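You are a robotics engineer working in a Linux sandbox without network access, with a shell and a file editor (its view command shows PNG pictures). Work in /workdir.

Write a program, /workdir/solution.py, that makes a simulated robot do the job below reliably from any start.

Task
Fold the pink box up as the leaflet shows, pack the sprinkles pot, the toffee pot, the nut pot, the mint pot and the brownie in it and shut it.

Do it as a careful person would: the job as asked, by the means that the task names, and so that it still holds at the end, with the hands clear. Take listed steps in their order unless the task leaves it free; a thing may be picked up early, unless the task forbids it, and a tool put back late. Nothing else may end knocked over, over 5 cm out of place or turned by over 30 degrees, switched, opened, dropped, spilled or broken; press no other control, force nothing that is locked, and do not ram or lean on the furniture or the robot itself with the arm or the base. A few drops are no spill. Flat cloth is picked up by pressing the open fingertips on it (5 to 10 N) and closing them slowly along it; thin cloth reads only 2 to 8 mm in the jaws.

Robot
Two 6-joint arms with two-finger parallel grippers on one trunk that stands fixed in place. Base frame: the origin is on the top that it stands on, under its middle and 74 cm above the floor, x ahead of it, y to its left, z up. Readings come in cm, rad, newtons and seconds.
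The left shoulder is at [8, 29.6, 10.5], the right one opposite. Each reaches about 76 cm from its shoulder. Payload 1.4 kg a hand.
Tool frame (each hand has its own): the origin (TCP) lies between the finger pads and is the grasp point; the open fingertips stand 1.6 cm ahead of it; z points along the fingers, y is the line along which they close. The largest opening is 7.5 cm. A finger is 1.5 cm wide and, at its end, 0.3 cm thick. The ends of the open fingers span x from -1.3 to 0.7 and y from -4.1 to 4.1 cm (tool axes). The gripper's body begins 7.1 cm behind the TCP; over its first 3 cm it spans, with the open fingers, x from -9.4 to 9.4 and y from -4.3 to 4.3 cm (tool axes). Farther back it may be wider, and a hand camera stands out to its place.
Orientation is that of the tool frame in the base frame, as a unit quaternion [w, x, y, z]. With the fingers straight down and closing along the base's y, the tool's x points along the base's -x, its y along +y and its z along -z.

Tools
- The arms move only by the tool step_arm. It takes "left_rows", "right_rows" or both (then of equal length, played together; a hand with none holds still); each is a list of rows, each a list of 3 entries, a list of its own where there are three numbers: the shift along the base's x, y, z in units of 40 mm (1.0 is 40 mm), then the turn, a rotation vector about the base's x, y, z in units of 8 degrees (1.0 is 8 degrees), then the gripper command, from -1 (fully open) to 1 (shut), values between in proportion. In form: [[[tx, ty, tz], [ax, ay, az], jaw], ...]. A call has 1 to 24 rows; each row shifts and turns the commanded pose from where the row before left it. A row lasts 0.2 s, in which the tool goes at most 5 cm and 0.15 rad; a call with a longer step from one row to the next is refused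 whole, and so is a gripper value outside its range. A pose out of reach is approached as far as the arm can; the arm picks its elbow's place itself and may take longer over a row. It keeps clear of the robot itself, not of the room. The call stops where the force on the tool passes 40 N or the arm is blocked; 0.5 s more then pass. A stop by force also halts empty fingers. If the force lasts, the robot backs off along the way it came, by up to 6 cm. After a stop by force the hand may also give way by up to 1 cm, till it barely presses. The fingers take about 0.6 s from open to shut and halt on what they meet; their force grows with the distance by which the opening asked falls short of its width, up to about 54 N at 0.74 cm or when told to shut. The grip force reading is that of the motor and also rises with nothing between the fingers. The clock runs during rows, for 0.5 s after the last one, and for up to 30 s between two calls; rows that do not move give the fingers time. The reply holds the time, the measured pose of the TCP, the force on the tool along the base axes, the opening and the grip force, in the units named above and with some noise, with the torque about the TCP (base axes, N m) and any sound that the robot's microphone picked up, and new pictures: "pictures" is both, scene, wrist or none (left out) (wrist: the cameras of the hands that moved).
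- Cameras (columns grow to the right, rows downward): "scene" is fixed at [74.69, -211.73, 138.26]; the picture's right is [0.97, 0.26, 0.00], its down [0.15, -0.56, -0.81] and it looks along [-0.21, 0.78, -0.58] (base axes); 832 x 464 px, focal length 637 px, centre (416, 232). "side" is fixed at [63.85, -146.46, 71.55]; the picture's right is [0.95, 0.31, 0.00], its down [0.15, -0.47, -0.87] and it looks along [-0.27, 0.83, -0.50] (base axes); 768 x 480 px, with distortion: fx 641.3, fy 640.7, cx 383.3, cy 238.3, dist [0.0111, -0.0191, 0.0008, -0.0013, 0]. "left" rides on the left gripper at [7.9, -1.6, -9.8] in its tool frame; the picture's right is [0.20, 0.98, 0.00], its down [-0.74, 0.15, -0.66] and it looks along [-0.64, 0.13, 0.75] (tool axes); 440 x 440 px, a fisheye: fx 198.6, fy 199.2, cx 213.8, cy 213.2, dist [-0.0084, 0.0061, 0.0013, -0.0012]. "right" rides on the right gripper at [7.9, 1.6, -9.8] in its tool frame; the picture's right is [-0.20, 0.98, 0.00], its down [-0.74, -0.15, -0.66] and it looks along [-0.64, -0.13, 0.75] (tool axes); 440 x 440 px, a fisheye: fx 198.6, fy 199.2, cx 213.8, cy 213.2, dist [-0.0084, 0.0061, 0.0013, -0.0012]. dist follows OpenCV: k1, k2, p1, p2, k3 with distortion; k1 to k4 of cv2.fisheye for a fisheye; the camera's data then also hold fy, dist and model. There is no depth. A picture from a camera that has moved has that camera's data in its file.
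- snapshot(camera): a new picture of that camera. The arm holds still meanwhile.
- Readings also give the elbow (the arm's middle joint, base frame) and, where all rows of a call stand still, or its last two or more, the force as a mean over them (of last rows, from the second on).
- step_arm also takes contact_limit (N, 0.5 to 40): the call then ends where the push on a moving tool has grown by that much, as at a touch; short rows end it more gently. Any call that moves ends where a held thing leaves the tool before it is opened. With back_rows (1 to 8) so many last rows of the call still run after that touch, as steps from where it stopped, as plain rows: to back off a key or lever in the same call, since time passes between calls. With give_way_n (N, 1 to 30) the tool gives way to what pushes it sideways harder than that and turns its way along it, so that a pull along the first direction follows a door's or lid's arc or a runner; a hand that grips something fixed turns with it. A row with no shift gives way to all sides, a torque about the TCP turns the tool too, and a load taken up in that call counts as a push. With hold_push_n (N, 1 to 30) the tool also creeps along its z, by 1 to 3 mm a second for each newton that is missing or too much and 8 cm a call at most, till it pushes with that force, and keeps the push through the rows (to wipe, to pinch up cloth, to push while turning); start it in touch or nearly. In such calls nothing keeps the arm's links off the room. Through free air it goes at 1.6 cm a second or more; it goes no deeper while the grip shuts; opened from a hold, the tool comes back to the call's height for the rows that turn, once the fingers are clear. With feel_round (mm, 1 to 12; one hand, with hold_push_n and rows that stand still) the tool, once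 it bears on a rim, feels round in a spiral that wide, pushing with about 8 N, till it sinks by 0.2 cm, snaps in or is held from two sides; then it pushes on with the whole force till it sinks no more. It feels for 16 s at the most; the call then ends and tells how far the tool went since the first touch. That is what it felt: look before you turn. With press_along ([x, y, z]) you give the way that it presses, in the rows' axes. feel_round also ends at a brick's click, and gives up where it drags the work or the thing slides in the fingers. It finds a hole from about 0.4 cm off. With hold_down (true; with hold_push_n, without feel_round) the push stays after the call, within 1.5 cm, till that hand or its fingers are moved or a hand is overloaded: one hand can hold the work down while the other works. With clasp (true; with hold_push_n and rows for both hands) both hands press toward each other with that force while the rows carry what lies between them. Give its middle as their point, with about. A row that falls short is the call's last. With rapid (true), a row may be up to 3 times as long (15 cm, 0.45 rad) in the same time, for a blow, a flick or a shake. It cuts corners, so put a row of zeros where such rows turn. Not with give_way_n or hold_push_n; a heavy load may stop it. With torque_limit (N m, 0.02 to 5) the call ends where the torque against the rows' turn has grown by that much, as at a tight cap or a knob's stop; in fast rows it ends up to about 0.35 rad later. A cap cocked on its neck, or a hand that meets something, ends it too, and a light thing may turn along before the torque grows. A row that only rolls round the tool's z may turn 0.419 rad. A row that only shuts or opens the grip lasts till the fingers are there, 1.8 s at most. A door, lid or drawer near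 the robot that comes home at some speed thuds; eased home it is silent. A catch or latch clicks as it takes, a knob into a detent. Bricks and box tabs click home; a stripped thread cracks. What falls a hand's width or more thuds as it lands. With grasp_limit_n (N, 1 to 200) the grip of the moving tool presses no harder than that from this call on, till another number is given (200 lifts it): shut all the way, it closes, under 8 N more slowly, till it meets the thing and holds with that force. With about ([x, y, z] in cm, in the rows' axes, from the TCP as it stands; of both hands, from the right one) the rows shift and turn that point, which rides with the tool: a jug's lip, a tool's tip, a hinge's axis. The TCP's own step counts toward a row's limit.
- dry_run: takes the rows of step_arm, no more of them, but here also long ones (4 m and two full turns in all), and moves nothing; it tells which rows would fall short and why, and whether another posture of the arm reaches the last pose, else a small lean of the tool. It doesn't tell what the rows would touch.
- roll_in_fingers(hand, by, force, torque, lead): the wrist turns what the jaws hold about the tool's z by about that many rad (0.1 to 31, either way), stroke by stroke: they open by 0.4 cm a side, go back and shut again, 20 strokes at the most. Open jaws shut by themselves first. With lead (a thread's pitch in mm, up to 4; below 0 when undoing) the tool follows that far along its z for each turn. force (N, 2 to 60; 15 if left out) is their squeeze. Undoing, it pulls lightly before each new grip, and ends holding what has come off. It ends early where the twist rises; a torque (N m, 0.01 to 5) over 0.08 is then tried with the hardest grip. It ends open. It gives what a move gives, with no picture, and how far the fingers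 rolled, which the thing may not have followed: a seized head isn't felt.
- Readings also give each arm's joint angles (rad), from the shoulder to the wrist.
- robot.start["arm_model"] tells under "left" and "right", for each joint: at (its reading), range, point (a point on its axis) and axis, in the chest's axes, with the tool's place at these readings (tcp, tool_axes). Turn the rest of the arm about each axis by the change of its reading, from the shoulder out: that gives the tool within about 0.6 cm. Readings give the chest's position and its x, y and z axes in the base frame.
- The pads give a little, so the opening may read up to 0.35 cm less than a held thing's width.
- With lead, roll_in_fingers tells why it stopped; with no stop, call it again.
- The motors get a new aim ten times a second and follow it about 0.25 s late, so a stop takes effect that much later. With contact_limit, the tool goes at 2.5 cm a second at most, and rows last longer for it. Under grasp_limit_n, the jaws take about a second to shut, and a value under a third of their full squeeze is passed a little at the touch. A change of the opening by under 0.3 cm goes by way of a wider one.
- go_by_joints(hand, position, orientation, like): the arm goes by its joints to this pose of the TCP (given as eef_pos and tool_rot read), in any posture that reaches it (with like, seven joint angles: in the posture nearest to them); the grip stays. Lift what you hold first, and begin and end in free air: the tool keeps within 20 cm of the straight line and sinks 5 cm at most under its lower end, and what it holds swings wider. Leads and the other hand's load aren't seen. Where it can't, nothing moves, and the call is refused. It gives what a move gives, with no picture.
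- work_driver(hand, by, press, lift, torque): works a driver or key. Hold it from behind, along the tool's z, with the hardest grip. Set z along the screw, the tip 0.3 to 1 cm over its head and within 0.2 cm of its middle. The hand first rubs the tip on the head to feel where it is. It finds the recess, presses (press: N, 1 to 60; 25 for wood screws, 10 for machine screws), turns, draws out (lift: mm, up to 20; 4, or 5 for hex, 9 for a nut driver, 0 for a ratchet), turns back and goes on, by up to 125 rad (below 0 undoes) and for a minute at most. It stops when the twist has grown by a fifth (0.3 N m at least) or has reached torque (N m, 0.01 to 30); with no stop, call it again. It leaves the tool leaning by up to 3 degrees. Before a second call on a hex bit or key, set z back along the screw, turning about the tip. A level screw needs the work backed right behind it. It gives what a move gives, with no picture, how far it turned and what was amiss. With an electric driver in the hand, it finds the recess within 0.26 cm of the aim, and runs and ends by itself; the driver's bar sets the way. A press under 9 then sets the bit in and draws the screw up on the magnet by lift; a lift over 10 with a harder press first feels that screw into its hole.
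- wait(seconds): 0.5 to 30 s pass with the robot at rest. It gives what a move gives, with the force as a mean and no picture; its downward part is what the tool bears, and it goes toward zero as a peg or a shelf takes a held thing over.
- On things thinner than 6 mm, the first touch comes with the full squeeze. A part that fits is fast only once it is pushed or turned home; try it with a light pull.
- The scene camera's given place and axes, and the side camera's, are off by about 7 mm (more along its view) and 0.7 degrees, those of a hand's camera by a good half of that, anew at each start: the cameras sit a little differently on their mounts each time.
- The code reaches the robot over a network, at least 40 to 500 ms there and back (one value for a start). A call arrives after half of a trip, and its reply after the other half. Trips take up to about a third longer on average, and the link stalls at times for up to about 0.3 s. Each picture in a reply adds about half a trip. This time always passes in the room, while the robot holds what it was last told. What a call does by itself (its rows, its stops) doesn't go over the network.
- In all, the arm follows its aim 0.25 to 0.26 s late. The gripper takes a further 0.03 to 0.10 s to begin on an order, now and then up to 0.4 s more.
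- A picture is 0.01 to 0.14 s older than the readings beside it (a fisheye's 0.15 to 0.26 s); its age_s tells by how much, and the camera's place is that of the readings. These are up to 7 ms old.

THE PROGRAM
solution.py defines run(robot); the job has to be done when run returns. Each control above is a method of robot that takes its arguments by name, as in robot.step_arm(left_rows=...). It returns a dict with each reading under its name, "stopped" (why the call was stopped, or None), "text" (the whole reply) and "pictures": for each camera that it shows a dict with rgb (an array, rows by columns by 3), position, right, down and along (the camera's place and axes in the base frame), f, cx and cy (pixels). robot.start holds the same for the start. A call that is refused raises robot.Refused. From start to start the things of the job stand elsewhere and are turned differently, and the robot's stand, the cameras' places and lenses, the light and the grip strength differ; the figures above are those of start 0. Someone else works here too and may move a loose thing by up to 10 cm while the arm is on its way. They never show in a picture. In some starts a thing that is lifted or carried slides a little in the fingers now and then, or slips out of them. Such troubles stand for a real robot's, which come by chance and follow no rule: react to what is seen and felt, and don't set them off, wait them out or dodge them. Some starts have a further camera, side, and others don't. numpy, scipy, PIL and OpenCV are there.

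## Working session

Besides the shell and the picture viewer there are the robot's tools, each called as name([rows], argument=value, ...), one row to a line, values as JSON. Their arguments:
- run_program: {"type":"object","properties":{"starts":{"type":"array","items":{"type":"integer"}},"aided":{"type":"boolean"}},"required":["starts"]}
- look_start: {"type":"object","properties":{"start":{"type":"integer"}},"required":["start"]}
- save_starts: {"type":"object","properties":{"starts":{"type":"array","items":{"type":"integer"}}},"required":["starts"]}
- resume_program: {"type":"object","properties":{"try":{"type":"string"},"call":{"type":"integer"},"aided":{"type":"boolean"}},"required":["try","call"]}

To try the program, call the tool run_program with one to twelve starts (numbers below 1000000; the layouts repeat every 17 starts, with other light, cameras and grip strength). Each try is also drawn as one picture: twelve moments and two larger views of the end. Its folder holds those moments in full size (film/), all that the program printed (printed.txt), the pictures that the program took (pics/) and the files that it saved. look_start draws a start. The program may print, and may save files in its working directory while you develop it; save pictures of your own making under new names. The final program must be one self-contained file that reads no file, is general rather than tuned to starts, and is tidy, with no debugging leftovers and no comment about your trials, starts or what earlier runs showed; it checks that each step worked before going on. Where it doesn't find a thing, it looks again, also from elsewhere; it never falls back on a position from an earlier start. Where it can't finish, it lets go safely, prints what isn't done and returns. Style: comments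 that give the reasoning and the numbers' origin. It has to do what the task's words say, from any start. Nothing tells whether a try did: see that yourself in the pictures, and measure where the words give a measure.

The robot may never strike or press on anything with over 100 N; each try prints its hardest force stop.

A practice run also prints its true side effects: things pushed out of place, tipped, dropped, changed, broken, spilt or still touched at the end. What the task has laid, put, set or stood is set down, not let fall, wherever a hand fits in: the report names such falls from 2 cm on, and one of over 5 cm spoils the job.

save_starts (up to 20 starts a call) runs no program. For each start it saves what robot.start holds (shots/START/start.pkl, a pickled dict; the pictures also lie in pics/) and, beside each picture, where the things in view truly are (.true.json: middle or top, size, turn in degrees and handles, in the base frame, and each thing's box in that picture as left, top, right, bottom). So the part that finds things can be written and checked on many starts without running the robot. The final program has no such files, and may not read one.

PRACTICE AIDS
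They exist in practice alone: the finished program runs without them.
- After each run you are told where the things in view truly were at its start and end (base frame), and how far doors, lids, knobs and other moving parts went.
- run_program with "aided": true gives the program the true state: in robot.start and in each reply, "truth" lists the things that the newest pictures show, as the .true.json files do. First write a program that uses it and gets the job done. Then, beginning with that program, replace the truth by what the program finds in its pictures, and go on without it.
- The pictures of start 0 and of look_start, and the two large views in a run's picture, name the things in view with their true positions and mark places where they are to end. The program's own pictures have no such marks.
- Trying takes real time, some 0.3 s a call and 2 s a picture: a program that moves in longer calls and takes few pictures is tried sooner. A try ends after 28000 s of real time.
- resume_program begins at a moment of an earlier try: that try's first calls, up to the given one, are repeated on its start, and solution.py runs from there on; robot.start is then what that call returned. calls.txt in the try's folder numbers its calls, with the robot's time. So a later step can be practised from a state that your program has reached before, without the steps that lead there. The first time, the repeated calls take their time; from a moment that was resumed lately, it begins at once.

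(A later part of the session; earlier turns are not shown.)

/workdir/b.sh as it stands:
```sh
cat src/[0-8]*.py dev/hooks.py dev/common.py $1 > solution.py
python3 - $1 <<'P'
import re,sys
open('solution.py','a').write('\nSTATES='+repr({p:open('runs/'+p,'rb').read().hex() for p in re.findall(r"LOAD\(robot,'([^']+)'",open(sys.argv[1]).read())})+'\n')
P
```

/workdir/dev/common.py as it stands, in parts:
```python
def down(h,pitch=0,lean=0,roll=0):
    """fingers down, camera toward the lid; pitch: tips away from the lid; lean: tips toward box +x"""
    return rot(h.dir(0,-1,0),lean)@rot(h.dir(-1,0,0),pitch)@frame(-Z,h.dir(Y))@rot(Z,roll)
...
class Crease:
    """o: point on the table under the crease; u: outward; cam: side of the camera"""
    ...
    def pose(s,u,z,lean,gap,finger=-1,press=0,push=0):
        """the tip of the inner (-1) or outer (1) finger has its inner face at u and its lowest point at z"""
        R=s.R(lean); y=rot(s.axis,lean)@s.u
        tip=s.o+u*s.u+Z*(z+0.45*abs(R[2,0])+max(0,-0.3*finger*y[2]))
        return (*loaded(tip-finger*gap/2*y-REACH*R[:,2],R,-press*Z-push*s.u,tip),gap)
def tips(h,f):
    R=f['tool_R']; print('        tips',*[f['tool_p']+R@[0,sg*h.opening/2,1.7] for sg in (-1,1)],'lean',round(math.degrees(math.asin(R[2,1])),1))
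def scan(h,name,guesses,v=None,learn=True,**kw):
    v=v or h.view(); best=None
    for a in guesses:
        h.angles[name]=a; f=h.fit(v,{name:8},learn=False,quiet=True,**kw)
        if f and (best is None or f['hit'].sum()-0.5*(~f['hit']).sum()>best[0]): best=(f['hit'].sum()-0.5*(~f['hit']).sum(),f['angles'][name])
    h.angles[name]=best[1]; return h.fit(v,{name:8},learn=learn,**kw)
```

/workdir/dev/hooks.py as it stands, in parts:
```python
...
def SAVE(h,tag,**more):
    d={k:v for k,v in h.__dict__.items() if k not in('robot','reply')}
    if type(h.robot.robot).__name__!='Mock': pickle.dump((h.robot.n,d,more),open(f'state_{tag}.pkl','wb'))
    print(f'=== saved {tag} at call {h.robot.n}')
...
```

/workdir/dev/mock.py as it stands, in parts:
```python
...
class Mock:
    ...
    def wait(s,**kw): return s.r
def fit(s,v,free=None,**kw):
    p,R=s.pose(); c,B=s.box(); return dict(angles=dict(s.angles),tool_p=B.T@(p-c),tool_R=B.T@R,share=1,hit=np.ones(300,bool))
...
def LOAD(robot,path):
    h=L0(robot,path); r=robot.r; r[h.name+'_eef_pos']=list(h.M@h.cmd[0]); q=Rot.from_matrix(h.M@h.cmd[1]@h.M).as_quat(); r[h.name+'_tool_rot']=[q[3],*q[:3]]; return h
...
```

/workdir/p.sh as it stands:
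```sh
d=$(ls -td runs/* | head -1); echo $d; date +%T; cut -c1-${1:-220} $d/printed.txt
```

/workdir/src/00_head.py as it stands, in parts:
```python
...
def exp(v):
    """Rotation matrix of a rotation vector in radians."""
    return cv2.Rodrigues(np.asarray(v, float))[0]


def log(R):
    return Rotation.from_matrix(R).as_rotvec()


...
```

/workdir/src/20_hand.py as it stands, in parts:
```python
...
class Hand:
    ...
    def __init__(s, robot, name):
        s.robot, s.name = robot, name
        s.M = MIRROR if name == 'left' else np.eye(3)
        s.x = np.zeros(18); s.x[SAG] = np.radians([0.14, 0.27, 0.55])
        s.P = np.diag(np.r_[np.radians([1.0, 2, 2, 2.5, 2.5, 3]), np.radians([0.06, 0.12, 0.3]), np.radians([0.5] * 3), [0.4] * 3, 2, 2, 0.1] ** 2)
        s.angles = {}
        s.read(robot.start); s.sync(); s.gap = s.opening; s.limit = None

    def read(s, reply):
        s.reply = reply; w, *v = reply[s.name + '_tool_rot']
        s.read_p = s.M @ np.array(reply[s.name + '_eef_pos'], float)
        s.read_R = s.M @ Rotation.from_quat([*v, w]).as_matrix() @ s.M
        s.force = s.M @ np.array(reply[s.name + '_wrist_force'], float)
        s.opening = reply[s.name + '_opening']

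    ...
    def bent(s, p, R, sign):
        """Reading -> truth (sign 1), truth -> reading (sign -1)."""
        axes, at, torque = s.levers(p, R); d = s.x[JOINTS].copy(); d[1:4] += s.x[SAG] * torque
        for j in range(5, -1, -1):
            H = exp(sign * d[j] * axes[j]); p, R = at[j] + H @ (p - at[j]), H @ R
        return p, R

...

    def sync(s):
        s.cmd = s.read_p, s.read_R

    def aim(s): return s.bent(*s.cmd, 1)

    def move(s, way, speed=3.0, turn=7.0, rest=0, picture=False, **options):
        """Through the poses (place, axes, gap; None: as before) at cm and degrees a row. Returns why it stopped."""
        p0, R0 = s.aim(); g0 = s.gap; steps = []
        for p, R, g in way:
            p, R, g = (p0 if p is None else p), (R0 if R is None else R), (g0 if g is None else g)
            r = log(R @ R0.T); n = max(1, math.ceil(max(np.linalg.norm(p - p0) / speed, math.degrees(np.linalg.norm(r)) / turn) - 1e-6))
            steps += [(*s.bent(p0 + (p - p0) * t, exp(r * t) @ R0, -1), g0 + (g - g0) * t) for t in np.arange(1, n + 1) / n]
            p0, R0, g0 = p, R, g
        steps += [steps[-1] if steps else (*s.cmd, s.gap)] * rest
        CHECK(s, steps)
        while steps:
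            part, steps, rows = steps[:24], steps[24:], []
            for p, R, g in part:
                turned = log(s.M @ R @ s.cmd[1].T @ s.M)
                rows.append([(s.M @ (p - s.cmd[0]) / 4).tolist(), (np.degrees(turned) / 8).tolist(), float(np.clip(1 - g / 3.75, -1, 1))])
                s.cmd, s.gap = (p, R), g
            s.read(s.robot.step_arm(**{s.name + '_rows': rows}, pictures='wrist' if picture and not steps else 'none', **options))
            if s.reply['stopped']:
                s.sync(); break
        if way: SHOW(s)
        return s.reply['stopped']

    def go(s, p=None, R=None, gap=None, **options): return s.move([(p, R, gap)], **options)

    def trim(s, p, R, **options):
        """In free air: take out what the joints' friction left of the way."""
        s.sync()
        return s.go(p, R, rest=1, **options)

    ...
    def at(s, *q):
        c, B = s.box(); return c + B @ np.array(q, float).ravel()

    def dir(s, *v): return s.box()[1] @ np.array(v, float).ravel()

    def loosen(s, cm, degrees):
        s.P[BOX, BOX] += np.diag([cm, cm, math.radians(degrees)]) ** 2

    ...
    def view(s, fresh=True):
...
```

```bash
cd /workdir; cat > dev/e6.py <<'E'
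def watch(h,c,guess):
    f=scan(h,c.name,[guess-20,guess,guess+20],learn=False,slack=(0.5,2)); tips(h,f)
def run(robot):
    h=LOAD(robot,'016_start3/state_cal.pkl'); r=5.92
    def crease():
        c=Crease(h.at(-10.8,-8.8,0),h.dir(-Y),h.dir(X),0); c.name='earFL'; return c
    def look():
        h.go(h.at(-7,-11,9),down(h,15,0,0)); h.loosen(.5,2); a=h.angles['earFL']; scan(h,'earFL',(a-75,a-60,a-45,a-30,a-15,a))
    c=crease(); a=1.0; g=7.45
    P=c.pose(-a,1.3,-3,g); h.go(P[0]+3*Z,P[1],g); h.go(*P,speed=1.5); h.trim(*P[:2]); h.fit(h.view())
    P=c.pose(-a,1.3,-3,g);h.trim(*P[:2])
    h.go(*c.pose(-a,0.3-.25,-3,g),speed=0.5)
    h.go(*c.pose(-a-0.2,0.3-.25,-3,r+a)[:2],0,rest=2,grasp_limit_n=9); watch(h,c,5)
    for L in (12,24,36):
        g=min(h.opening,7)-0.15
        h.go(*c.pose(-a,0.42,L,g,press=12,push=0)[:2],0,turn=4); watch(h,c,1.2*L)
    h.go(*c.pose(-a,0.42,15,5,press=10)[:2],0,turn=3); watch(h,c,60)
    h.go(*c.pose(-0.3,0.8,0,1)[:2],0,turn=3); watch(h,c,85)
    h.go(None,None,7.5,grasp_limit_n=200); h.go(h.aim()[0]+6*Z); look()
    h.robot.wait(seconds=10); look()
    SAVE(h,'a')
E
sh b.sh dev/e6.py; cat dev/mock.py; python3 dev/mock.py 3 | grep '!!'
```

```text
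import sys,copy; sys.path.insert(0,'dev'); sys.path.insert(0,'.')
import numpy as np, cam
from scipy.spatial.transform import Rotation as Rot
import io,contextlib,solution
class Mock:
    mock=1
    class Refused(Exception): pass
    def __init__(s,n,box=None):
        s.start=cam.start(n); s.start['truth']=list(cam.truth(n).values()); s.r=dict(s.start); s.r['text']=''; s.r['stopped']=None
        if box:
            for t in s.start['truth']:
                if t['name']=='pink box': t['centre']=[box[0],box[1],0.2]; t['yaw']=box[2]
    def step_arm(s,**kw):
        s.r=dict(s.r)
        for h in ('left','right'):
            for t,a,j in kw.get(h+'_rows') or []:
                assert np.linalg.norm(t)*4<=5 and np.linalg.norm(a)*8<=8.59,(t,a)
                s.r[h+'_eef_pos']=list(np.array(s.r[h+'_eef_pos'])+4*np.array(t))
                q=s.r[h+'_tool_rot']; q=(Rot.from_rotvec(np.radians(a)*8)*Rot.from_quat([q[1],q[2],q[3],q[0]])).as_quat()
                s.r[h+'_tool_rot']=[q[3],q[0],q[1],q[2]]; s.r[h+'_opening']=round((1-j)*3.75,2); s.r[h+'_grip_force']=10
        return s.r
    def snapshot(s,**kw): return s.r
    def wait(s,**kw): return s.r
def fit(s,v,free=None,**kw):
    p,R=s.pose(); c,B=s.box(); return dict(angles=dict(s.angles),tool_p=B.T@(p-c),tool_R=B.T@R,share=1,hit=np.ones(300,bool))
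solution.Hand.fit=fit; solution.Hand.learn_mount=lambda s,v:None
L0=solution.LOAD
def LOAD(robot,path):
    h=L0(robot,path); r=robot.r; r[h.name+'_eef_pos']=list(h.M@h.cmd[0]); q=Rot.from_matrix(h.M@h.cmd[1]@h.M).as_quat(); r[h.name+'_tool_rot']=[q[3],*q[:3]]; return h
solution.LOAD=LOAD
f=io.StringIO()
try:
    with contextlib.redirect_stdout(f): solution.run(Mock(int(sys.argv[1]),list(map(float,sys.argv[2:])) or None))
finally:
    for l in f.getvalue().split('\n'):
        if '!!' in l: print(l)
print('mock done')
```

resume_program(try="016_start3", call=16, aided=true)

```text
start 3: the program ran to its end; ended at 73 s after 25 calls; force stops 0; side effects: none; picture: runs/027_start3/film.png
truly, at the start (base frame, cm): pink box middle [28.0, -39.6, 0.2], turned 65.0 degrees; sprinkles pot middle [63.9, -45.2, 1.4], turned -133.0 degrees; pink box inside top [27.8, -39.6, 0.3], turned 65.0 degrees; toffee pot middle [25.9, -4.9, 1.4], turned -165.0 degrees; nut pot middle [50.9, -29.2, 1.4], turned 129.0 degrees; mint pot middle [53.1, -51.7, 1.4], turned 152.0 degrees; brownie middle [54.9, -60.0, 1.2], turned -46.0 degrees; pink box left side middle [23.2, -49.8, 0.2], turned to 0.0 degrees (shut 90.0, open 0.0); pink box left back ear middle [12.6, -44.8, 0.2], turned to 0.0 degrees (shut 90.0, open 0.0); black shaft seal middle [28.3, 15.6, 0.7], turned -43.0 degrees; pink box left front ear middle [33.8, -54.8, 0.2], turned to -0.0 degrees (shut 90.0, open 0.0); pink box back wall middle [17.4, -34.6, 0.2], turned to -0.0 degrees (shut 90.0, open 0.0); pink box left lid wing middle [2.6, -39.0, 0.2], turned to 0.0 degrees (shut 90.0, open 0.0); pink box front wall middle [38.6, -44.6, 0.2], turned to -0.0 degrees (shut 90.0, open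 0.0); pink box lid middle [7.2, -29.9, 0.2], turned to 0.0 degrees (shut 90.0, open 0.0); pink box wall top middle [41.2, -45.9, 0.2], turned to -0.0 degrees (shut 90.0, open 0.0)
truly, at the end (base frame, cm): pink box middle [25.7, -38.4, 0.2], turned 63.0 degrees; sprinkles pot middle [63.9, -45.2, 1.4], turned -133.0 degrees; pink box inside top [25.5, -38.3, 0.3], turned 63.0 degrees; toffee pot middle [25.9, -4.9, 1.4], turned -165.0 degrees; nut pot middle [50.9, -29.2, 1.4], turned 129.0 degrees; mint pot middle [53.1, -51.7, 1.4], turned 152.0 degrees; brownie middle [54.9, -60.0, 1.2], turned -46.0 degrees; pink box left front ear middle [31.1, -53.6, 0.6], turned to 8.8 degrees (shut 90.0, open 0.0); pink box front wall middle [36.2, -43.6, 0.2], turned to 0.1 degrees (shut 90.0, open 0.0); pink box wall top middle [38.8, -44.9, 0.2], turned to -0.0 degrees (shut 90.0, open 0.0); pink box inner wall middle [41.3, -46.2, 0.2], turned to -0.0 degrees (shut 90.0, open 0.0); pink box left side middle [20.7, -48.4, 0.2], turned to -0.0 degrees (shut 90.0, open 0.0); black shaft seal middle [28.3, 15.6, 0.7], turned -43.0 degrees; pink box right front ear middle [41.2, -33.6, 0.2], turned to 0.2 degrees (shut 90.0, open 0.0); pink box right side middle [30.7, -28.3, 0.2], turned to 0.0 degrees (shut 90.0, open 0.0); pink box left back ear middle [10.2, -43.1, 0.2], turned to 0.0 degrees (shut 90.0, open 0.0)
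truly, parts that move: pink box left side turns from 90 (shut) to 0 (open) degrees: 0 at the start, -0.1 to 0 on the way, -0 at the end; pink box left back ear turns from 90 (shut) to 0 (open) degrees: 0 at the start, 0 to 0 on the way, 0 at the end; pink box left front ear turns from 90 (shut) to 0 (open) degrees: -0 at the start, -0 to 40.4 on the way, 8.8 at the end; pink box back wall turns from 90 (shut) to 0 (open) degrees: -0 at the start, -0 to -0 on the way, -0 at the end; pink box left lid wing turns from 90 (shut) to 0 (open) degrees: 0 at the start, 0 to 0 on the way, 0 at the end; pink box front wall turns from 90 (shut) to 0 (open) degrees: -0 at the start, -0 to 0.1 on the way, 0.1 at the end; pink box lid turns from 90 (shut) to 0 (open) degrees: 0 at the start, 0 to 0 on the way, 0 at the end; pink box wall top turns from 90 (shut) to 0 (open) degrees: -0 at the start, -0 to -0 on the way, -0 at the end
-9.1    0.38] [-10.78 -14.57   1.77] lean 14.3
#27 run:573            t=43 box[-10.94 -10.24   3.16] err[-0.06 -2.12  1.12] r[-5.3 -1.5 -1.9] F[ 1. -0.  7.] o=5.35/0.00 g=6.5  
#28    fit 149/164 d[-0.6  0.1  1.3][ 0.13 -0.45  0.06] tcp[-10.77 -10.95   3.27] box[ 28.92 -39.17] 65.3 earFL=27.9~0.8 | T: BOX [27.7, -39.4, 0.2] 64.0 tilt 0, earFL=28.9
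        tips [-10.75  -9.29   0.57] [-10.77 -14.1    2.91] lean 26.0
#29 run:573            t=45 box[-10.9   -9.34   3.48] err[-0.22 -2.36  1.68] r[-6.1 -1.5 -1.5] F[-1. -5.  9.] o=5.34/0.00 g=6.8  
#30    fit 140/156 d[-0.5  0.2  1.2][ 0.11 -0.63  0.11] tcp[-10.74 -10.23   3.69] box[ 28.92 -39.17] 65.3 earFL=39.4~0.9 | T: BOX [27.5, -39.3, 0.2] 64.0 tilt 0, earFL=40.4
        tips [-10.72  -9.15   0.72] [-10.74 -13.39   3.97] lean 37.4
#31 run:574            t=49 box[-10.78 -10.57   2.84] err[ 0.22 -1.67  0.78] r[-4.5 -1.4 -0.6] F[-0. -0.  7.] o=5.34/0.00 g=6.8  
#32    fit 166/184 d[-0.5  0.4  0.3][ 0.09 -0.71  0.04] tcp[-10.74 -11.36   2.93] box[ 28.92 -39.17] 65.3 earFL=19.5~0.8 | T: BOX [27.3, -39.3, 0.2] 64.0 tilt 0, earFL=20.4
        tips [-10.74  -9.34   0.5 ] [-10.74 -14.42   2.12] lean 17.7
#33 run:575            t=52 box[-10.86  -9.91   2.47] err[0. 0. 0.] r[0. 0. 0.] F[-1. -1.  2.] o=4.07/0.00 g=0.7 stopped in row 5 (right hand): the held thing left the tool; the commanded pose is now the measured one 
#34    fit 174/200 d[0.2 0.4 0.5][ 0.18 -2.   -0.13] tcp[-10.73 -12.05   2.36] box[ 28.92 -39.17] 65.3 earFL=80.8~1.8 | T: BOX [26.2, -38.7, 0.2] 64.0 tilt 0, earFL=4.3
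        tips [-10.74 -11.03   0.49] [-10.73 -13.56   0.86] lean 8.3
#35 run:576            t=54 box[-10.88 -10.9    2.78] err[-0.01 -0.97  0.3 ] r[-2.9 -0.2  0.1] F[-2. -4.  2.] o=7.5/7.50 g=0.1  
#36 run:576            t=55 box[-10.96 -10.93   8.46] err[-0.08 -0.97 -0.02] r[-2.8 -0.  -0.1] F[ 1.  0. -0.] o=7.52/7.50 g=0.1  
#37 run:576            t=58 box[ -6.98 -11.35   8.99] err[ 0.03 -0.33 -0.02] r[ 0.9 -1.7 -1.4] F[-1. -4.  1.] o=7.52/7.50 g=0.1  
#38    fit 224/240 d[-0.1  0.1  1.2][-0.1  -2.63 -0.05] tcp[ -6.95 -14.01   8.94] box[ 26.77 -38.04] 64.0 earFL=10.4~0.9 | T: BOX [25.7, -38.4, 0.2] 63.0 tilt 0, earFL=8.8
#40 run:577            t=72 box[ -6.82 -11.25   9.  ] err[ 0.18 -0.23 -0.01] r[ 1.  -1.4  0.3] F[ 1. -2. -0.] o=7.52/7.50 g=0.1  
#41    fit 257/264 d[0.1 0.  0.2][ 0.03 -0.16 -0.02] tcp[ -6.81 -11.45   9.01] box[ 26.63 -37.99] 63.8 earFL=9.7~0.8 | T: BOX [25.7, -38.4, 0.2] 63.0 tilt 0, earFL=8.8
=== saved a at call 41
```

```bash
cd /workdir
cat > dev/e6.py <<'E'
def watch(h,c,guess):
    f=scan(h,c.name,[guess-20,guess,guess+20],learn=False,slack=(0.5,2)); tips(h,f)
def run(robot):
    h=LOAD(robot,'016_start3/state_cal.pkl'); r=5.92
    def crease():
        c=Crease(h.at(-10.8,-8.8,0),h.dir(-Y),h.dir(X),0); c.name='earFL'; return c
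    def look():
        h.go(h.at(-7,-11,9),down(h,15,0,0)); h.loosen(1,2); a=h.angles['earFL']; scan(h,'earFL',(a-60,a-45,a-30,a-15,a))
    for k in range(3):
        c=crease(); th=h.angles.get('earFL',0); a=1.0 if k==0 else 1.2; g=7.45
        P=c.pose(-a,1.3,-3,g); h.go(P[0]+4*Z,P[1],g); h.go(*P,speed=1.5); h.trim(*P[:2])
        h.go(*c.pose(-a,0.3-.3,-3,g),speed=0.5)
        e=r*math.cos(math.radians(th))
        h.go(*c.pose(-a-0.2,0.3-.3,-3,e+a)[:2],0,rest=2,grasp_limit_n=8)
        for L in (20,50):
            g=min(h.opening,7)-0.15
            h.go(*c.pose(-a,0.35,L,g,press=14,push=0)[:2],0,turn=4)
        watch(h,c,th+55)
        p,R=h.pose(); h.sync(); h.go(p-R[:,2]*0.5+0.3*Z,R,7.5,grasp_limit_n=200); h.go(p-5*R[:,2]+2*Z); look()
    SAVE(h,'a')
E
sh b.sh dev/e6.py; python3 dev/mock.py 3 | grep '!!'
```

```text
(no output)
```

resume_program(try="016_start3", call=16, aided=true)

```text
start 3: the program ran to its end; ended at 88 s after 36 calls; force stops 1, the hardest at 47 N; side effects: none; picture: runs/028_start3/film.png
truly, at the start (base frame, cm): pink box middle [28.0, -39.6, 0.2], turned 65.0 degrees; sprinkles pot middle [63.9, -45.2, 1.4], turned -133.0 degrees; pink box inside top [27.8, -39.6, 0.3], turned 65.0 degrees; toffee pot middle [25.9, -4.9, 1.4], turned -165.0 degrees; nut pot middle [50.9, -29.2, 1.4], turned 129.0 degrees; mint pot middle [53.1, -51.7, 1.4], turned 152.0 degrees; brownie middle [54.9, -60.0, 1.2], turned -46.0 degrees; pink box left side middle [23.2, -49.8, 0.2], turned to 0.0 degrees (shut 90.0, open 0.0); pink box left back ear middle [12.6, -44.8, 0.2], turned to 0.0 degrees (shut 90.0, open 0.0); black shaft seal middle [28.3, 15.6, 0.7], turned -43.0 degrees; pink box left front ear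 middle [33.8, -54.8, 0.2], turned to -0.0 degrees (shut 90.0, open 0.0); pink box back wall middle [17.4, -34.6, 0.2], turned to -0.0 degrees (shut 90.0, open 0.0); pink box left lid wing middle [2.6, -39.0, 0.2], turned to 0.0 degrees (shut 90.0, open 0.0); pink box front wall middle [38.6, -44.6, 0.2], turned to -0.0 degrees (shut 90.0, open 0.0); pink box lid middle [7.2, -29.9, 0.2], turned to 0.0 degrees (shut 90.0, open 0.0); pink box wall top middle [41.2, -45.9, 0.2], turned to -0.0 degrees (shut 90.0, open 0.0)
truly, at the end (base frame, cm): pink box middle [26.4, -39.6, 0.2], turned 62.0 degrees; sprinkles pot middle [63.9, -45.2, 1.4], turned -133.0 degrees; pink box inside top [26.2, -39.5, 0.3], turned 62.0 degrees; toffee pot middle [25.9, -4.9, 1.4], turned -165.0 degrees; nut pot middle [50.9, -29.2, 1.4], turned 129.0 degrees; mint pot middle [53.1, -51.7, 1.4], turned 152.0 degrees; brownie middle [54.9, -60.0, 1.2], turned -46.0 degrees; pink box left front ear middle [31.4, -55.0, 0.5], turned to 6.4 degrees (shut 90.0, open 0.0); pink box front wall middle [36.7, -45.2, 0.2], turned to 0.0 degrees (shut 90.0, open 0.0); pink box wall top middle [39.2, -46.6, 0.2], turned to -0.0 degrees (shut 90.0, open 0.0); pink box inner wall middle [41.7, -47.9, 0.2], turned to -0.0 degrees (shut 90.0, open 0.0); pink box left side middle [21.1, -49.5, 0.2], turned to 0.0 degrees (shut 90.0, open 0.0); black shaft seal middle [28.3, 15.6, 0.7], turned -43.0 degrees; pink box right front ear middle [42.1, -35.3, 0.2], turned to 0.2 degrees (shut 90.0, open 0.0); pink box right side middle [31.7, -29.7, 0.2], turned to 0.0 degrees (shut 90.0, open 0.0); pink box left back ear middle [10.8, -43.9, 0.2], turned to 0.2 degrees (shut 90.0, open 0.0)
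truly, parts that move: pink box left side turns from 90 (shut) to 0 (open) degrees: 0 at the start, -0.1 to 0.1 on the way, 0 at the end; pink box left back ear turns from 90 (shut) to 0 (open) degrees: 0 at the start, 0 to 0.2 on the way, 0.2 at the end; pink box left front ear turns from 90 (shut) to 0 (open) degrees: -0 at the start, -0.2 to 25.8 on the way, 6.4 at the end; pink box back wall turns from 90 (shut) to 0 (open) degrees: -0 at the start, -0.2 to -0 on the way, -0 at the end; pink box left lid wing turns from 90 (shut) to 0 (open) degrees: 0 at the start, 0 to 0 on the way, 0 at the end; pink box front wall turns from 90 (shut) to 0 (open) degrees: -0 at the start, -0 to 0.2 on the way, 0 at the end; pink box lid turns from 90 (shut) to 0 (open) degrees: 0 at the start, 0 to 0 on the way, 0 at the end; pink box wall top turns from 90 (shut) to 0 (open) degrees: -0 at the start, -0 to -0 on the way, -0 at the end
L=45.4~8.0 | T: BOX [28.4, -40.4, 0.2] 64.0 tilt 0, earFL=6.2
        tips [-10.51  -7.63   0.36] [-10.51  -7.64   0.37] lean 49.4
#37 run:576            t=62 box[-10.99  -8.54   4.18] err[-0.03 -1.48  2.11] r[-6.2  0.3  1.5] F[ 1. -7. 12.] o=7.37/7.50 g=0.0  
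#38 run:576            t=63 box[-11.14  -2.39   4.98] err[-0.23  1.28 -1.75] r[ 4.6  0.8 -1.3] F[ 1.  1. -1.] o=7.49/7.50 g=0.0  
#39 run:576            t=66 box[-6.25 -9.22  6.99] err[ 0.76  1.8  -2.01] r[-1.3  5.  -2.8] F[ 0.  2. -2.] o=7.49/7.50 g=0.1  
#40    fit 234/254 d[ 0.1 -0.1  2.1][ 0.79 -1.1  -0.  ] tcp[ -5.3  -10.19   6.98] box[ 27.34 -39.33] 62.6 earFL=7.1~0.8 | T: BOX [26.5, -39.8, 0.2] 62.0 tilt 0, earFL=6.5
#41 run:568            t=71 box[-10.73  -9.44   4.71] err[ 0.08  1.99 -2.1 ] r[5.9 1.  1.5] F[1. 3. 0.] o=7.49/7.45 g=0.0  
#42 run:568            t=72 box[-10.27  -8.92   2.17] err[ 0.54  2.51 -0.64] r[ 7.2 -0.9  0.6] F[-4.  2. 29.] o=7.44/7.45 g=0.0  
#43 run:568            t=74 box[-10.38  -9.23   2.4 ] err[ 0.43  2.21 -0.41] r[ 5.1 -0.4  0.5] F[-1.  9. 19.] o=7.38/7.45 g=0.0  
#44 run:569            t=75 box[-10.3   -8.97   1.79] err[0.51 2.46 0.29] r[ 5.6 -0.9  0.6] F[-4.  9. 32.] o=7.4/7.45 g=0.1  
#45 run:571            t=76 box[-10.31  -9.72   1.52] err[0.5  1.32 0.01] r[ 2.4 -1.1  0.3] F[-3.  6. 30.] o=5.46/0.00 g=0.1  
#46 run:574            t=78 box[-10.22  -8.63   1.69] err[ 0.75 -0.47 -0.14] r[-1.  -2.9 -1.3] F[-3.  9. 36.] o=2.78/0.00 g=0.0  
#47 run:574            t=79 box[-10.23  -9.07   2.26] err[0. 0. 0.] r[0. 0. 0.] F[-1.  3. 11.] o=1.8/0.00 g=0.0 stopped in row 3 (right hand): the force on the tool passed its limit at 47 N (the readings are from after the 
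#48    fit 156/191 d[ 0.  -0.  -1.1][-0.34  1.12 -0.07] tcp[-10.54  -7.55   1.9 ] box[ 27.34 -39.33] 62.6 earFL=82.1~8.0 | T: BOX [27.4, -40.2, 0.2] 63.0 tilt 0, earFL=6.4
        tips [-10.5   -8.19   0.33] [-10.5   -8.2    0.33] lean 22.2
#49 run:576            t=82 box[-10.44 -10.45   3.54] err[-0.26 -1.82  0.79] r[-4.7 -0.2 -0.1] F[-1. -4.  8.] o=7.44/7.50 g=0.0  
#50 run:576            t=84 box[-10.36  -6.84   8.1 ] err[-0.05  0.08 -0.52] r[ 0.7 -0.1 -0.6] F[ 1. -1. -2.] o=7.5/7.50 g=0.1  
#51 run:576            t=87 box[ -6.84 -10.52   8.66] err[ 0.17  0.5  -0.35] r[-0.7  0.5 -2.1] F[ 1.  2. -1.] o=7.5/7.50 g=0.0  
#52    fit 248/261 d[0.  0.  0.4][-0.17 -0.24 -0.02] tcp[ -6.99 -10.76   8.63] box[ 27.24 -39.08] 62.2 earFL=7.5~0.8 | T: BOX [26.4, -39.6, 0.2] 62.0 tilt 0, earFL=6.4
=== saved a at call 52
```

```bash
cd /workdir; sh p.sh 200
```

```text
runs/028_start3
19:25:22
#17 run:568            t=30 box[-11.16 -11.58   6.83] err[-0.35  0.05  0.02] r[-0.5  1.   1.4] F[ 1.  3. -1.] o=7.5/7.45 g=0.0  
#18 run:568            t=31 box[-10.83 -11.28   3.05] err[-0.02  0.35  0.24] r[0.6 0.3 0.6] F[-0.  1.  1.] o=7.5/7.45 g=0.0  
#19 run:568            t=32 box[-10.9  -11.69   2.64] err[-0.09 -0.06 -0.17] r[-0.1 -0.1  0.2] F[-0.  1. -0.] o=7.5/7.45 g=0.1  
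#20 run:569            t=33 box[-10.77 -11.7    1.83] err[ 0.04 -0.07  0.33] r[-0.2 -0.8  0. ] F[-1.  1. 11.] o=7.46/7.45 g=0.1  
#21 run:571            t=35 box[-10.77 -11.67   1.85] err[ 0.04 -0.5   0.33] r[-1.3 -0.7 -0.3] F[-2. -2. 12.] o=6.73/0.00 g=8.1  
#22 run:574            t=37 box[-10.83 -10.68   2.97] err[ 0.17 -1.63  0.96] r[-4.3 -2.  -1.3] F[-2. -0. 17.] o=6.36/0.00 g=6.2  
#23 run:574            t=39 box[-10.85  -8.28   2.97] err[-0.37 -1.91  1.59] r[-5.9 -0.4 -0. ] F[-0. -3.  6.] o=3.75/0.00 g=0.0  
#24    fit 135/158 d[-0.3 -0.2  0.1][-0.05  0.1   0.1 ] tcp[-10.71  -7.67   2.39] box[ 28.82 -39.1 ] 65.2 earFL=10.0~0.6 | T: BOX [28.0, -39.6, 0.2] 65.0 tilt 0, earFL=9.5
        tips [-10.7   -8.34   0.61] [-10.71  -9.48   1.84] lean 47.0
#25 run:576            t=42 box[-10.73  -8.46   4.3 ] err[-0.01 -1.11  1.37] r[-4.2  0.   1.1] F[ 0. -4.  7.] o=7.41/7.50 g=0.0  
#26 run:576            t=43 box[-10.86  -3.32   6.61] err[-0.14  0.75 -1.11] r[ 3.3  0.6 -0.9] F[ 0. -0. -2.] o=7.51/7.50 g=0.1  
#27 run:576            t=46 box[ -6.46 -10.21   7.9 ] err[ 0.54  0.81 -1.1 ] r[-1.1  2.2 -1.9] F[ 0.  3. -1.] o=7.51/7.50 g=0.2  
#28    fit 238/259 d[ 0.  -0.   0.5][ 0.03 -0.32 -0.02] tcp[ -6.5  -10.35   7.88] box[ 28.56 -39.01] 64.7 earFL=10.5~0.8 | T: BOX [27.7, -39.5, 0.2] 64.0 tilt 0, earFL=9.5
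#29 run:568            t=51 box[-10.72 -10.3    5.61] err[ 0.09  1.13 -1.2 ] r[3.1 0.6 1.6] F[ 1.  3. -0.] o=7.51/7.45 g=0.1  
#30 run:568            t=52 box[-10.38  -9.91   2.38] err[ 0.43  1.52 -0.43] r[ 4.  -0.5  0.5] F[-2.  0. 16.] o=7.46/7.45 g=0.1  
#31 run:568            t=53 box[-10.48 -10.52   2.36] err[ 0.32  0.91 -0.45] r[ 2.6 -0.5  0.3] F[-0.  4.  5.] o=7.47/7.45 g=0.1  
#32 run:569            t=55 box[-10.62 -11.07   1.96] err[0.19 0.36 0.46] r[ 0.7 -0.4 -0. ] F[-4.  5. 25.] o=7.45/7.45 g=0.1  
#33 run:571            t=56 box[-10.63 -11.81   1.8 ] err[ 0.18 -0.79  0.29] r[-2.  -0.9 -0.3] F[-1.  1. 21.] o=5.55/0.00 g=4.7  
#34 run:574            t=58 box[-10.71 -10.05   2.35] err[ 0.26 -1.85  0.55] r[-4.  -2.3 -1.8] F[ 0.  1. 20.] o=3.21/0.00 g=0.1  
#35 run:574            t=60 box[-10.94  -7.39   1.39] err[-0.49 -2.29  1.22] r[-6.4 -0.4 -0.6] F[-0. -2.  8.] o=0.02/0.00 g=31.8  
#36    fit 120/159 d[-0.4 -0.2 -0.1][0.44 1.11 0.03] tcp[-10.5   -6.35   1.47] box[ 28.56 -39.01] 64.7 earFL=45.4~8.0 | T: BOX [28.4, -40.4, 0.2] 64.0 tilt 0, earFL=6.2
        tips [-10.51  -7.63   0.36] [-10.51  -7.64   0.37] lean 49.4
#37 run:576            t=62 box[-10.99  -8.54   4.18] err[-0.03 -1.48  2.11] r[-6.2  0.3  1.5] F[ 1. -7. 12.] o=7.37/7.50 g=0.0  
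#38 run:576            t=63 box[-11.14  -2.39   4.98] err[-0.23  1.28 -1.75] r[ 4.6  0.8 -1.3] F[ 1.  1. -1.] o=7.49/7.50 g=0.0  
#39 run:576            t=66 box[-6.25 -9.22  6.99] err[ 0.76  1.8  -2.01] r[-1.3  5.  -2.8] F[ 0.  2. -2.] o=7.49/7.50 g=0.1  
#40    fit 234/254 d[ 0.1 -0.1  2.1][ 0.79 -1.1  -0.  ] tcp[ -5.3  -10.19   6.98] box[ 27.34 -39.33] 62.6 earFL=7.1~0.8 | T: BOX [26.5, -39.8, 0.2] 62.0 tilt 0, earFL=6.5
#41 run:568            t=71 box[-10.73  -9.44   4.71] err[ 0.08  1.99 -2.1 ] r[5.9 1.  1.5] F[1. 3. 0.] o=7.49/7.45 g=0.0  
#42 run:568            t=72 box[-10.27  -8.92   2.17] err[ 0.54  2.51 -0.64] r[ 7.2 -0.9  0.6] F[-4.  2. 29.] o=7.44/7.45 g=0.0  
#43 run:568            t=74 box[-10.38  -9.23   2.4 ] err[ 0.43  2.21 -0.41] r[ 5.1 -0.4  0.5] F[-1.  9. 19.] o=7.38/7.45 g=0.0  
#44 run:569            t=75 box[-10.3   -8.97   1.79] err[0.51 2.46 0.29] r[ 5.6 -0.9  0.6] F[-4.  9. 32.] o=7.4/7.45 g=0.1  
#45 run:571            t=76 box[-10.31  -9.72   1.52] err[0.5  1.32 0.01] r[ 2.4 -1.1  0.3] F[-3.  6. 30.] o=5.46/0.00 g=0.1  
#46 run:574            t=78 box[-10.22  -8.63   1.69] err[ 0.75 -0.47 -0.14] r[-1.  -2.9 -1.3] F[-3.  9. 36.] o=2.78/0.00 g=0.0  
#47 run:574            t=79 box[-10.23  -9.07   2.26] err[0. 0. 0.] r[0. 0. 0.] F[-1.  3. 11.] o=1.8/0.00 g=0.0 stopped in row 3 (right hand): the force on the tool passed its limit at 47 N (the readi
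#48    fit 156/191 d[ 0.  -0.  -1.1][-0.34  1.12 -0.07] tcp[-10.54  -7.55   1.9 ] box[ 27.34 -39.33] 62.6 earFL=82.1~8.0 | T: BOX [27.4, -40.2, 0.2] 63.0 tilt 0, earFL=6.4
        tips [-10.5   -8.19   0.33] [-10.5   -8.2    0.33] lean 22.2
#49 run:576            t=82 box[-10.44 -10.45   3.54] err[-0.26 -1.82  0.79] r[-4.7 -0.2 -0.1] F[-1. -4.  8.] o=7.44/7.50 g=0.0  
#50 run:576            t=84 box[-10.36  -6.84   8.1 ] err[-0.05  0.08 -0.52] r[ 0.7 -0.1 -0.6] F[ 1. -1. -2.] o=7.5/7.50 g=0.1  
#51 run:576            t=87 box[ -6.84 -10.52   8.66] err[ 0.17  0.5  -0.35] r[-0.7  0.5 -2.1] F[ 1.  2. -1.] o=7.5/7.50 g=0.0  
#52    fit 248/261 d[0.  0.  0.4][-0.17 -0.24 -0.02] tcp[ -6.99 -10.76   8.63] box[ 27.24 -39.08] 62.2 earFL=7.5~0.8 | T: BOX [26.4, -39.6, 0.2] 62.0 tilt 0, earFL=6.4
=== saved a at call 52
```

```bash
cd /workdir; python3 - <<'E'
import re
s=open('src/20_hand.py').read()
s=s.replace('''    def sync(s):
        s.cmd = s.read_p, s.read_R

    def aim(s): return s.bent(*s.cmd, 1)
''','''    def sync(s):
        s.cmd = s.read_p, s.read_R; s.bias = np.zeros(6)

    def aim(s): return s.bent(*s.cmd, 1)
''')
s=s.replace('''def move(s, way, speed=3.0, turn=7.0, rest=0, picture=False, **options):''','''def move(s, way, speed=3.0, turn=7.0, rest=0, picture=False, trimmed=False, **options):''')
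s=s.replace('''        for p, R, g in way:
            p, R, g = (p0 if p is None else p), (R0 if R is None else R), (g0 if g is None else g)
''','''        if way and not trimmed: s.bias = np.zeros(6)
        for p, R, g in way:
            p, R, g = (p0 if p is None else p + s.bias[:3]), (R0 if R is None else exp(s.bias[3:]) @ R), (g0 if g is None else g)
''')
s=s.replace('''        s.sync()
        return s.go(p, R, rest=1, **options)''','''        q, Q = s.pose(); a, A = s.aim(); s.bias = np.r_[a - q, log(A @ Q.T)]
        return s.go(p, R, rest=1, trimmed=True, **options)''')
open('src/20_hand.py','w').write(s)
E
cat > dev/e6.py <<'E'
def watch(h,c,guess):
    f=scan(h,c.name,[guess-40,guess-20,guess,guess+20],learn=False,slack=(0.5,2)); tips(h,f)
def run(robot):
    h=LOAD(robot,'016_start3/state_cal.pkl'); r=5.92
    def crease():
        c=Crease(h.at(-10.8,-8.8,0),h.dir(-Y),h.dir(X),0); c.name='earFL'; return c
    def look():
        h.go(h.at(-7,-11,9),down(h,15,0,0)); h.loosen(1,2); a=h.angles['earFL']; scan(h,'earFL',(a-60,a-45,a-30,a-15,a))
    for k in range(3):
        c=crease(); th=h.angles.get('earFL',0); a=1.0 if k==0 else 1.0; g=7.45
        P=c.pose(-a,1.3+5*math.sin(math.radians(th)),-3,g); h.go(P[0]+4*Z,P[1],g); h.go(*P,speed=1.5); h.trim(*P[:2])
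        h.go(*c.pose(-a,0.3-.3,-3,g),speed=0.5,trimmed=True)
        e=r*math.cos(math.radians(th))
        h.go(*c.pose(-a-0.2,0.3-.3,-3,e+a)[:2],0,rest=2,grasp_limit_n=10,trimmed=True)
        for L in (15,30,45)[:2+(k>0)]:
            g=min(h.opening,7)-0.15
            h.go(*c.pose(-a,0.35,L,g,press=12,push=0)[:2],0,turn=4,trimmed=True)
        watch(h,c,th+45)
        p,R=h.pose(); h.go(p-R[:,2]*0.5+0.3*Z,R,7.5,grasp_limit_n=200); h.go(p-5*R[:,2]+2*Z); look()
    SAVE(h,'a')
E
sh b.sh dev/e6.py; python3 dev/mock.py 3 | grep '!!'
```

```text
(no output)
```

resume_program(try="016_start3", call=16, aided=true)

```text
start 3: the program ran to its end; ended at 94 s after 38 calls; force stops 0; side effects: none; picture: runs/029_start3/film.png
truly, at the start (base frame, cm): pink box middle [28.0, -39.6, 0.2], turned 65.0 degrees; sprinkles pot middle [63.9, -45.2, 1.4], turned -133.0 degrees; pink box inside top [27.8, -39.6, 0.3], turned 65.0 degrees; toffee pot middle [25.9, -4.9, 1.4], turned -165.0 degrees; nut pot middle [50.9, -29.2, 1.4], turned 129.0 degrees; mint pot middle [53.1, -51.7, 1.4], turned 152.0 degrees; brownie middle [54.9, -60.0, 1.2], turned -46.0 degrees; pink box left side middle [23.2, -49.8, 0.2], turned to 0.0 degrees (shut 90.0, open 0.0); pink box left back ear middle [12.6, -44.8, 0.2], turned to 0.0 degrees (shut 90.0, open 0.0); black shaft seal middle [28.3, 15.6, 0.7], turned -43.0 degrees; pink box left front ear middle [33.8, -54.8, 0.2], turned to -0.0 degrees (shut 90.0, open 0.0); pink box back wall middle [17.4, -34.6, 0.2], turned to -0.0 degrees (shut 90.0, open 0.0); pink box left lid wing middle [2.6, -39.0, 0.2], turned to 0.0 degrees (shut 90.0, open 0.0); pink box front wall middle [38.6, -44.6, 0.2],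 turned to -0.0 degrees (shut 90.0, open 0.0); pink box lid middle [7.2, -29.9, 0.2], turned to 0.0 degrees (shut 90.0, open 0.0); pink box wall top middle [41.2, -45.9, 0.2], turned to -0.0 degrees (shut 90.0, open 0.0)
truly, at the end (base frame, cm): pink box middle [26.3, -38.7, 0.2], turned 62.0 degrees; sprinkles pot middle [63.9, -45.2, 1.4], turned -133.0 degrees; pink box inside top [26.1, -38.7, 0.3], turned 62.0 degrees; toffee pot middle [25.9, -4.9, 1.4], turned -165.0 degrees; nut pot middle [50.9, -29.2, 1.4], turned 129.0 degrees; mint pot middle [53.1, -51.7, 1.4], turned 152.0 degrees; brownie middle [54.9, -60.0, 1.2], turned -46.0 degrees; pink box left front ear middle [29.8, -53.3, 2.8], turned to 66.6 degrees (shut 90.0, open 0.0); pink box front wall middle [36.6, -44.3, 0.2], turned to 0.1 degrees (shut 90.0, open 0.0); pink box wall top middle [39.2, -45.6, 0.2], turned to -0.0 degrees (shut 90.0, open 0.0); pink box inner wall middle [41.7, -47.0, 0.2], turned to -0.0 degrees (shut 90.0, open 0.0); pink box left side middle [21.0, -48.6, 0.2], turned to 0.0 degrees (shut 90.0, open 0.0); black shaft seal middle [28.3, 15.6, 0.7], turned -43.0 degrees; pink box right front ear middle [41.9, -34.4, 0.2], turned to 0.0 degrees (shut 90.0, open 0.0); pink box right side middle [31.6, -28.8, 0.2], turned to 0.0 degrees (shut 90.0, open 0.0); pink box left back ear middle [10.7, -43.1, 0.2], turned to 0.3 degrees (shut 90.0, open 0.0)
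truly, parts that move: pink box left side turns from 90 (shut) to 0 (open) degrees: 0 at the start, -0.1 to 0.1 on the way, 0 at the end; pink box left back ear turns from 90 (shut) to 0 (open) degrees: 0 at the start, 0 to 0.4 on the way, 0.3 at the end; pink box left front ear turns from 90 (shut) to 0 (open) degrees: -0 at the start, -0 to 130.5 on the way, 66.6 at the end; pink box back wall turns from 90 (shut) to 0 (open) degrees: -0 at the start, -0.1 to -0 on the way, -0 at the end; pink box left lid wing turns from 90 (shut) to 0 (open) degrees: 0 at the start, 0 to 0 on the way, 0 at the end; pink box front wall turns from 90 (shut) to 0 (open) degrees: -0 at the start, -0 to 0.1 on the way, 0.1 at the end; pink box lid turns from 90 (shut) to 0 (open) degrees: 0 at the start, 0 to 0 on the way, 0 at the end; pink box wall top turns from 90 (shut) to 0 (open) degrees: -0 at the start, -0 to -0 on the way, -0 at the end
earFL=52.1
        tips [-10.81  -8.88   0.65] [-10.77 -12.67   4.69] lean 46.9
#38 run:577            t=64 box[-11.03  -8.96   4.49] err[-0.12 -0.25  0.22] r[-1.  -0.   0.1] F[-0. -1. -1.] o=7.47/7.50 g=0.1  
#39 run:577            t=65 box[-11.4   -5.84   9.24] err[-0.53 -0.41  0.18] r[-1.2  1.1 -0.8] F[ 0. -0. -2.] o=7.48/7.50 g=0.0  
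#40 run:577            t=69 box[ -6.67 -11.19   9.04] err[ 0.33 -0.18  0.03] r[-1.  -1.2 -1.2] F[ 0.  3. -1.] o=7.48/7.50 g=0.1  
#41    fit 244/262 d[-0.  -0.1  0.3][ 0.04 -0.48 -0.03] tcp[ -6.79 -11.55   9.01] box[ 27.39 -38.41] 62.8 earFL=24.4~1.2 | T: BOX [26.5, -38.9, 0.2] 62.0 tilt 0, earFL=24.0
#42 run:569            t=74 box[-11.04 -11.64   8.9 ] err[-0.23 -0.01  0.03] r[-0.1  0.5  1. ] F[ 1.  2. -1.] o=7.48/7.45 g=0.1  
#43 run:569            t=75 box[-10.87 -11.3    5.11] err[-0.06  0.33  0.24] r[0.6 0.4 0.6] F[ 0. -0.  1.] o=7.48/7.45 g=0.0  
#44 run:569            t=76 box[-10.89 -11.75   4.81] err[-0.15  0.21  0.17] r[0.1 0.6 0.8] F[0. 0. 1.] o=7.48/7.45 g=0.1  
#45 run:570            t=78 box[-10.77 -11.59   1.84] err[-0.03  0.37  0.57] r[ 0.2 -0.1  0.6] F[-1.  1. 10.] o=7.46/7.45 g=0.1  
#46 run:572            t=80 box[-10.81 -11.37   1.91] err[-0.06 -0.14  0.61] r[-0.9 -0.4  0.1] F[-1. -0. 11.] o=5.9/0.00 g=5.6  
#47 run:575            t=81 box[-10.87 -10.71   2.63] err[ 0.11 -1.08  0.87] r[-2.8 -1.1 -1. ] F[-0. -1. 14.] o=5.18/0.00 g=6.2  
#48 run:575            t=83 box[-10.88  -9.9    3.2 ] err[-0.17 -2.08  1.59] r[-5.6 -0.9 -0.7] F[ 1. -3. 11.] o=4.93/0.00 g=7.7  
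#49 run:575            t=85 box[-10.83  -8.22   2.66] err[-0.32 -1.47  1.52] r[-5.  -0.1 -0.1] F[ 1. -2.  5.] o=2.85/0.00 g=0.0  
#50    fit 110/151 d[-0.6 -0.3  0.2][-0.18 -0.04  0.14] tcp[-10.83  -7.58   2.04] box[ 27.39 -38.41] 62.8 earFL=89.4~8.0 | T: BOX [26.5, -38.8, 0.2] 62.0 tilt 0, earFL=130.0
        tips [-10.83  -8.62   0.68] [-10.84  -8.83   0.88] lean 42.4
#51 run:577            t=88 box[-11.09  -8.64   4.33] err[-0.37 -1.53  1.76] r[-5.6 -0.1  0.6] F[ 1. -3.  6.] o=7.44/7.50 g=0.1  
#52 run:577            t=90 box[-11.3   -4.62   7.83] err[-0.61 -0.52  0.21] r[-1.3  0.9 -0.8] F[ 0.  0. -1.] o=7.5/7.50 g=0.1  
#53 run:577            t=93 box[ -6.74 -11.2    9.05] err[ 0.26 -0.18  0.05] r[-0.7 -0.8 -0.9] F[ 1.  3. -1.] o=7.5/7.50 g=0.1  
#54    fit 247/262 d[ 0.  -0.   0.4][ 0.   -0.31 -0.  ] tcp[ -6.93 -11.38   9.07] box[ 27.16 -38.28] 62.4 earFL=67.2~0.9 | T: BOX [26.3, -38.7, 0.2] 62.0 tilt 0, earFL=66.6
=== saved a at call 54
```

```bash
cd /workdir; sh p.sh 200 | head -22
```

```text
runs/029_start3
19:29:36
#17 run:569            t=30 box[-11.09 -11.56   6.81] err[-0.28  0.07  0.  ] r[-0.5  1.   1.7] F[ 1.  3. -1.] o=7.5/7.45 g=0.0  
#18 run:569            t=31 box[-10.89 -11.28   3.  ] err[-0.08  0.35  0.19] r[0.7 0.3 0.6] F[0. 0. 1.] o=7.5/7.45 g=0.0  
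#19 run:569            t=32 box[-10.87 -11.78   2.77] err[-0.15  0.2   0.16] r[0.2 0.4 0.8] F[-1. -0.  0.] o=7.5/7.45 g=0.1  
#20 run:570            t=33 box[-10.76 -11.74   1.82] err[-0.03  0.24  0.5 ] r[ 0.1 -0.1  0.6] F[-2. -1. 12.] o=7.46/7.45 g=0.1  
#21 run:572            t=35 box[-10.84 -11.63   1.86] err[-0.11 -0.11  0.53] r[-0.7 -0.3  0.3] F[-2. -3. 15.] o=6.8/0.00 g=7.4  
#22 run:575            t=38 box[-10.83 -10.59   2.46] err[ 0.14 -0.43  0.58] r[-1.5 -0.9 -0.4] F[-1.  1.  9.] o=3.96/0.00 g=0.0  
#23 run:575            t=39 box[-10.94  -8.63   2.19] err[-0.26 -1.37  0.91] r[-3.7 -0.4 -0.9] F[ 0. -4.  6.] o=1.27/0.00 g=0.1  
#24    fit 160/179 d[-0.  -0.1  0.5][-0.03  0.13 -0.02] tcp[-10.87  -8.1    1.85] box[ 28.82 -39.1 ] 65.2 earFL=4.6~0.6 | T: BOX [28.1, -39.6, 0.2] 64.0 tilt 0, earFL=3.7
        tips [-10.88  -8.9    0.36] [-10.88  -8.91   0.36] lean 28.3
#25 run:577            t=42 box[-11.17  -9.68   3.86] err[-0.27 -1.74  1.21] r[-5.3 -0.3  0.1] F[ 1. -1.  5.] o=7.43/7.50 g=0.2  
#26 run:577            t=43 box[-11.09  -6.18   8.25] err[-0.24 -0.37 -0.05] r[-1.1  0.1 -0.3] F[ 0. -1. -2.] o=7.47/7.50 g=0.0  
#27 run:577            t=47 box[ -6.74 -11.16   9.11] err[ 0.26 -0.14  0.1 ] r[-0.7 -0.9 -1.2] F[ 1.  1. -1.] o=7.47/7.50 g=0.1  
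#28    fit 252/258 d[-0.  -0.   2.1][ 0.02 -1.36  0.  ] tcp[ -6.51 -12.51   9.05] box[ 27.79 -38.59] 63.1 earFL=4.8~0.8 | T: BOX [26.9, -39.1, 0.2] 62.0 tilt 0, earFL=4.0
#29 run:569            t=52 box[-11.02 -11.56   7.28] err[-0.21  0.07  0.05] r[-0.4  0.6  1.9] F[ 1.  3. -0.] o=7.47/7.45 g=0.1  
#30 run:569            t=53 box[-10.86 -11.32   3.45] err[-0.05  0.31  0.22] r[0.6 0.2 0.5] F[1. 1. 1.] o=7.47/7.45 g=0.1  
#31 run:569            t=54 box[-10.87 -11.72   3.1 ] err[-0.12  0.22  0.1 ] r[0.2 0.4 0.7] F[-0.  1.  1.] o=7.47/7.45 g=0.1  
#32 run:570            t=55 box[-10.73 -11.64   1.83] err[0.03 0.3  0.55] r[ 0.4 -0.4  0.6] F[-3.  0. 13.] o=7.44/7.45 g=0.0  
#33 run:572            t=56 box[-10.75 -11.59   1.84] err[ 0.   -0.13  0.54] r[-0.5 -0.4  0.1] F[-1. -0. 13.] o=6.73/0.00 g=7.6  
#34 run:575            t=58 box[-10.81 -11.04   2.73] err[ 0.19 -0.97  0.86] r[-2.7 -1.1 -0.5] F[ 0.  1. 11.] o=5.66/0.00 g=15.3  
#35 run:575            t=60 box[-10.83 -10.07   3.24] err[-0.1  -2.03  1.5 ] r[-5.5 -1.1 -0.8] F[ 0. -3. 10.] o=5.62/0.00 g=10.8  
```

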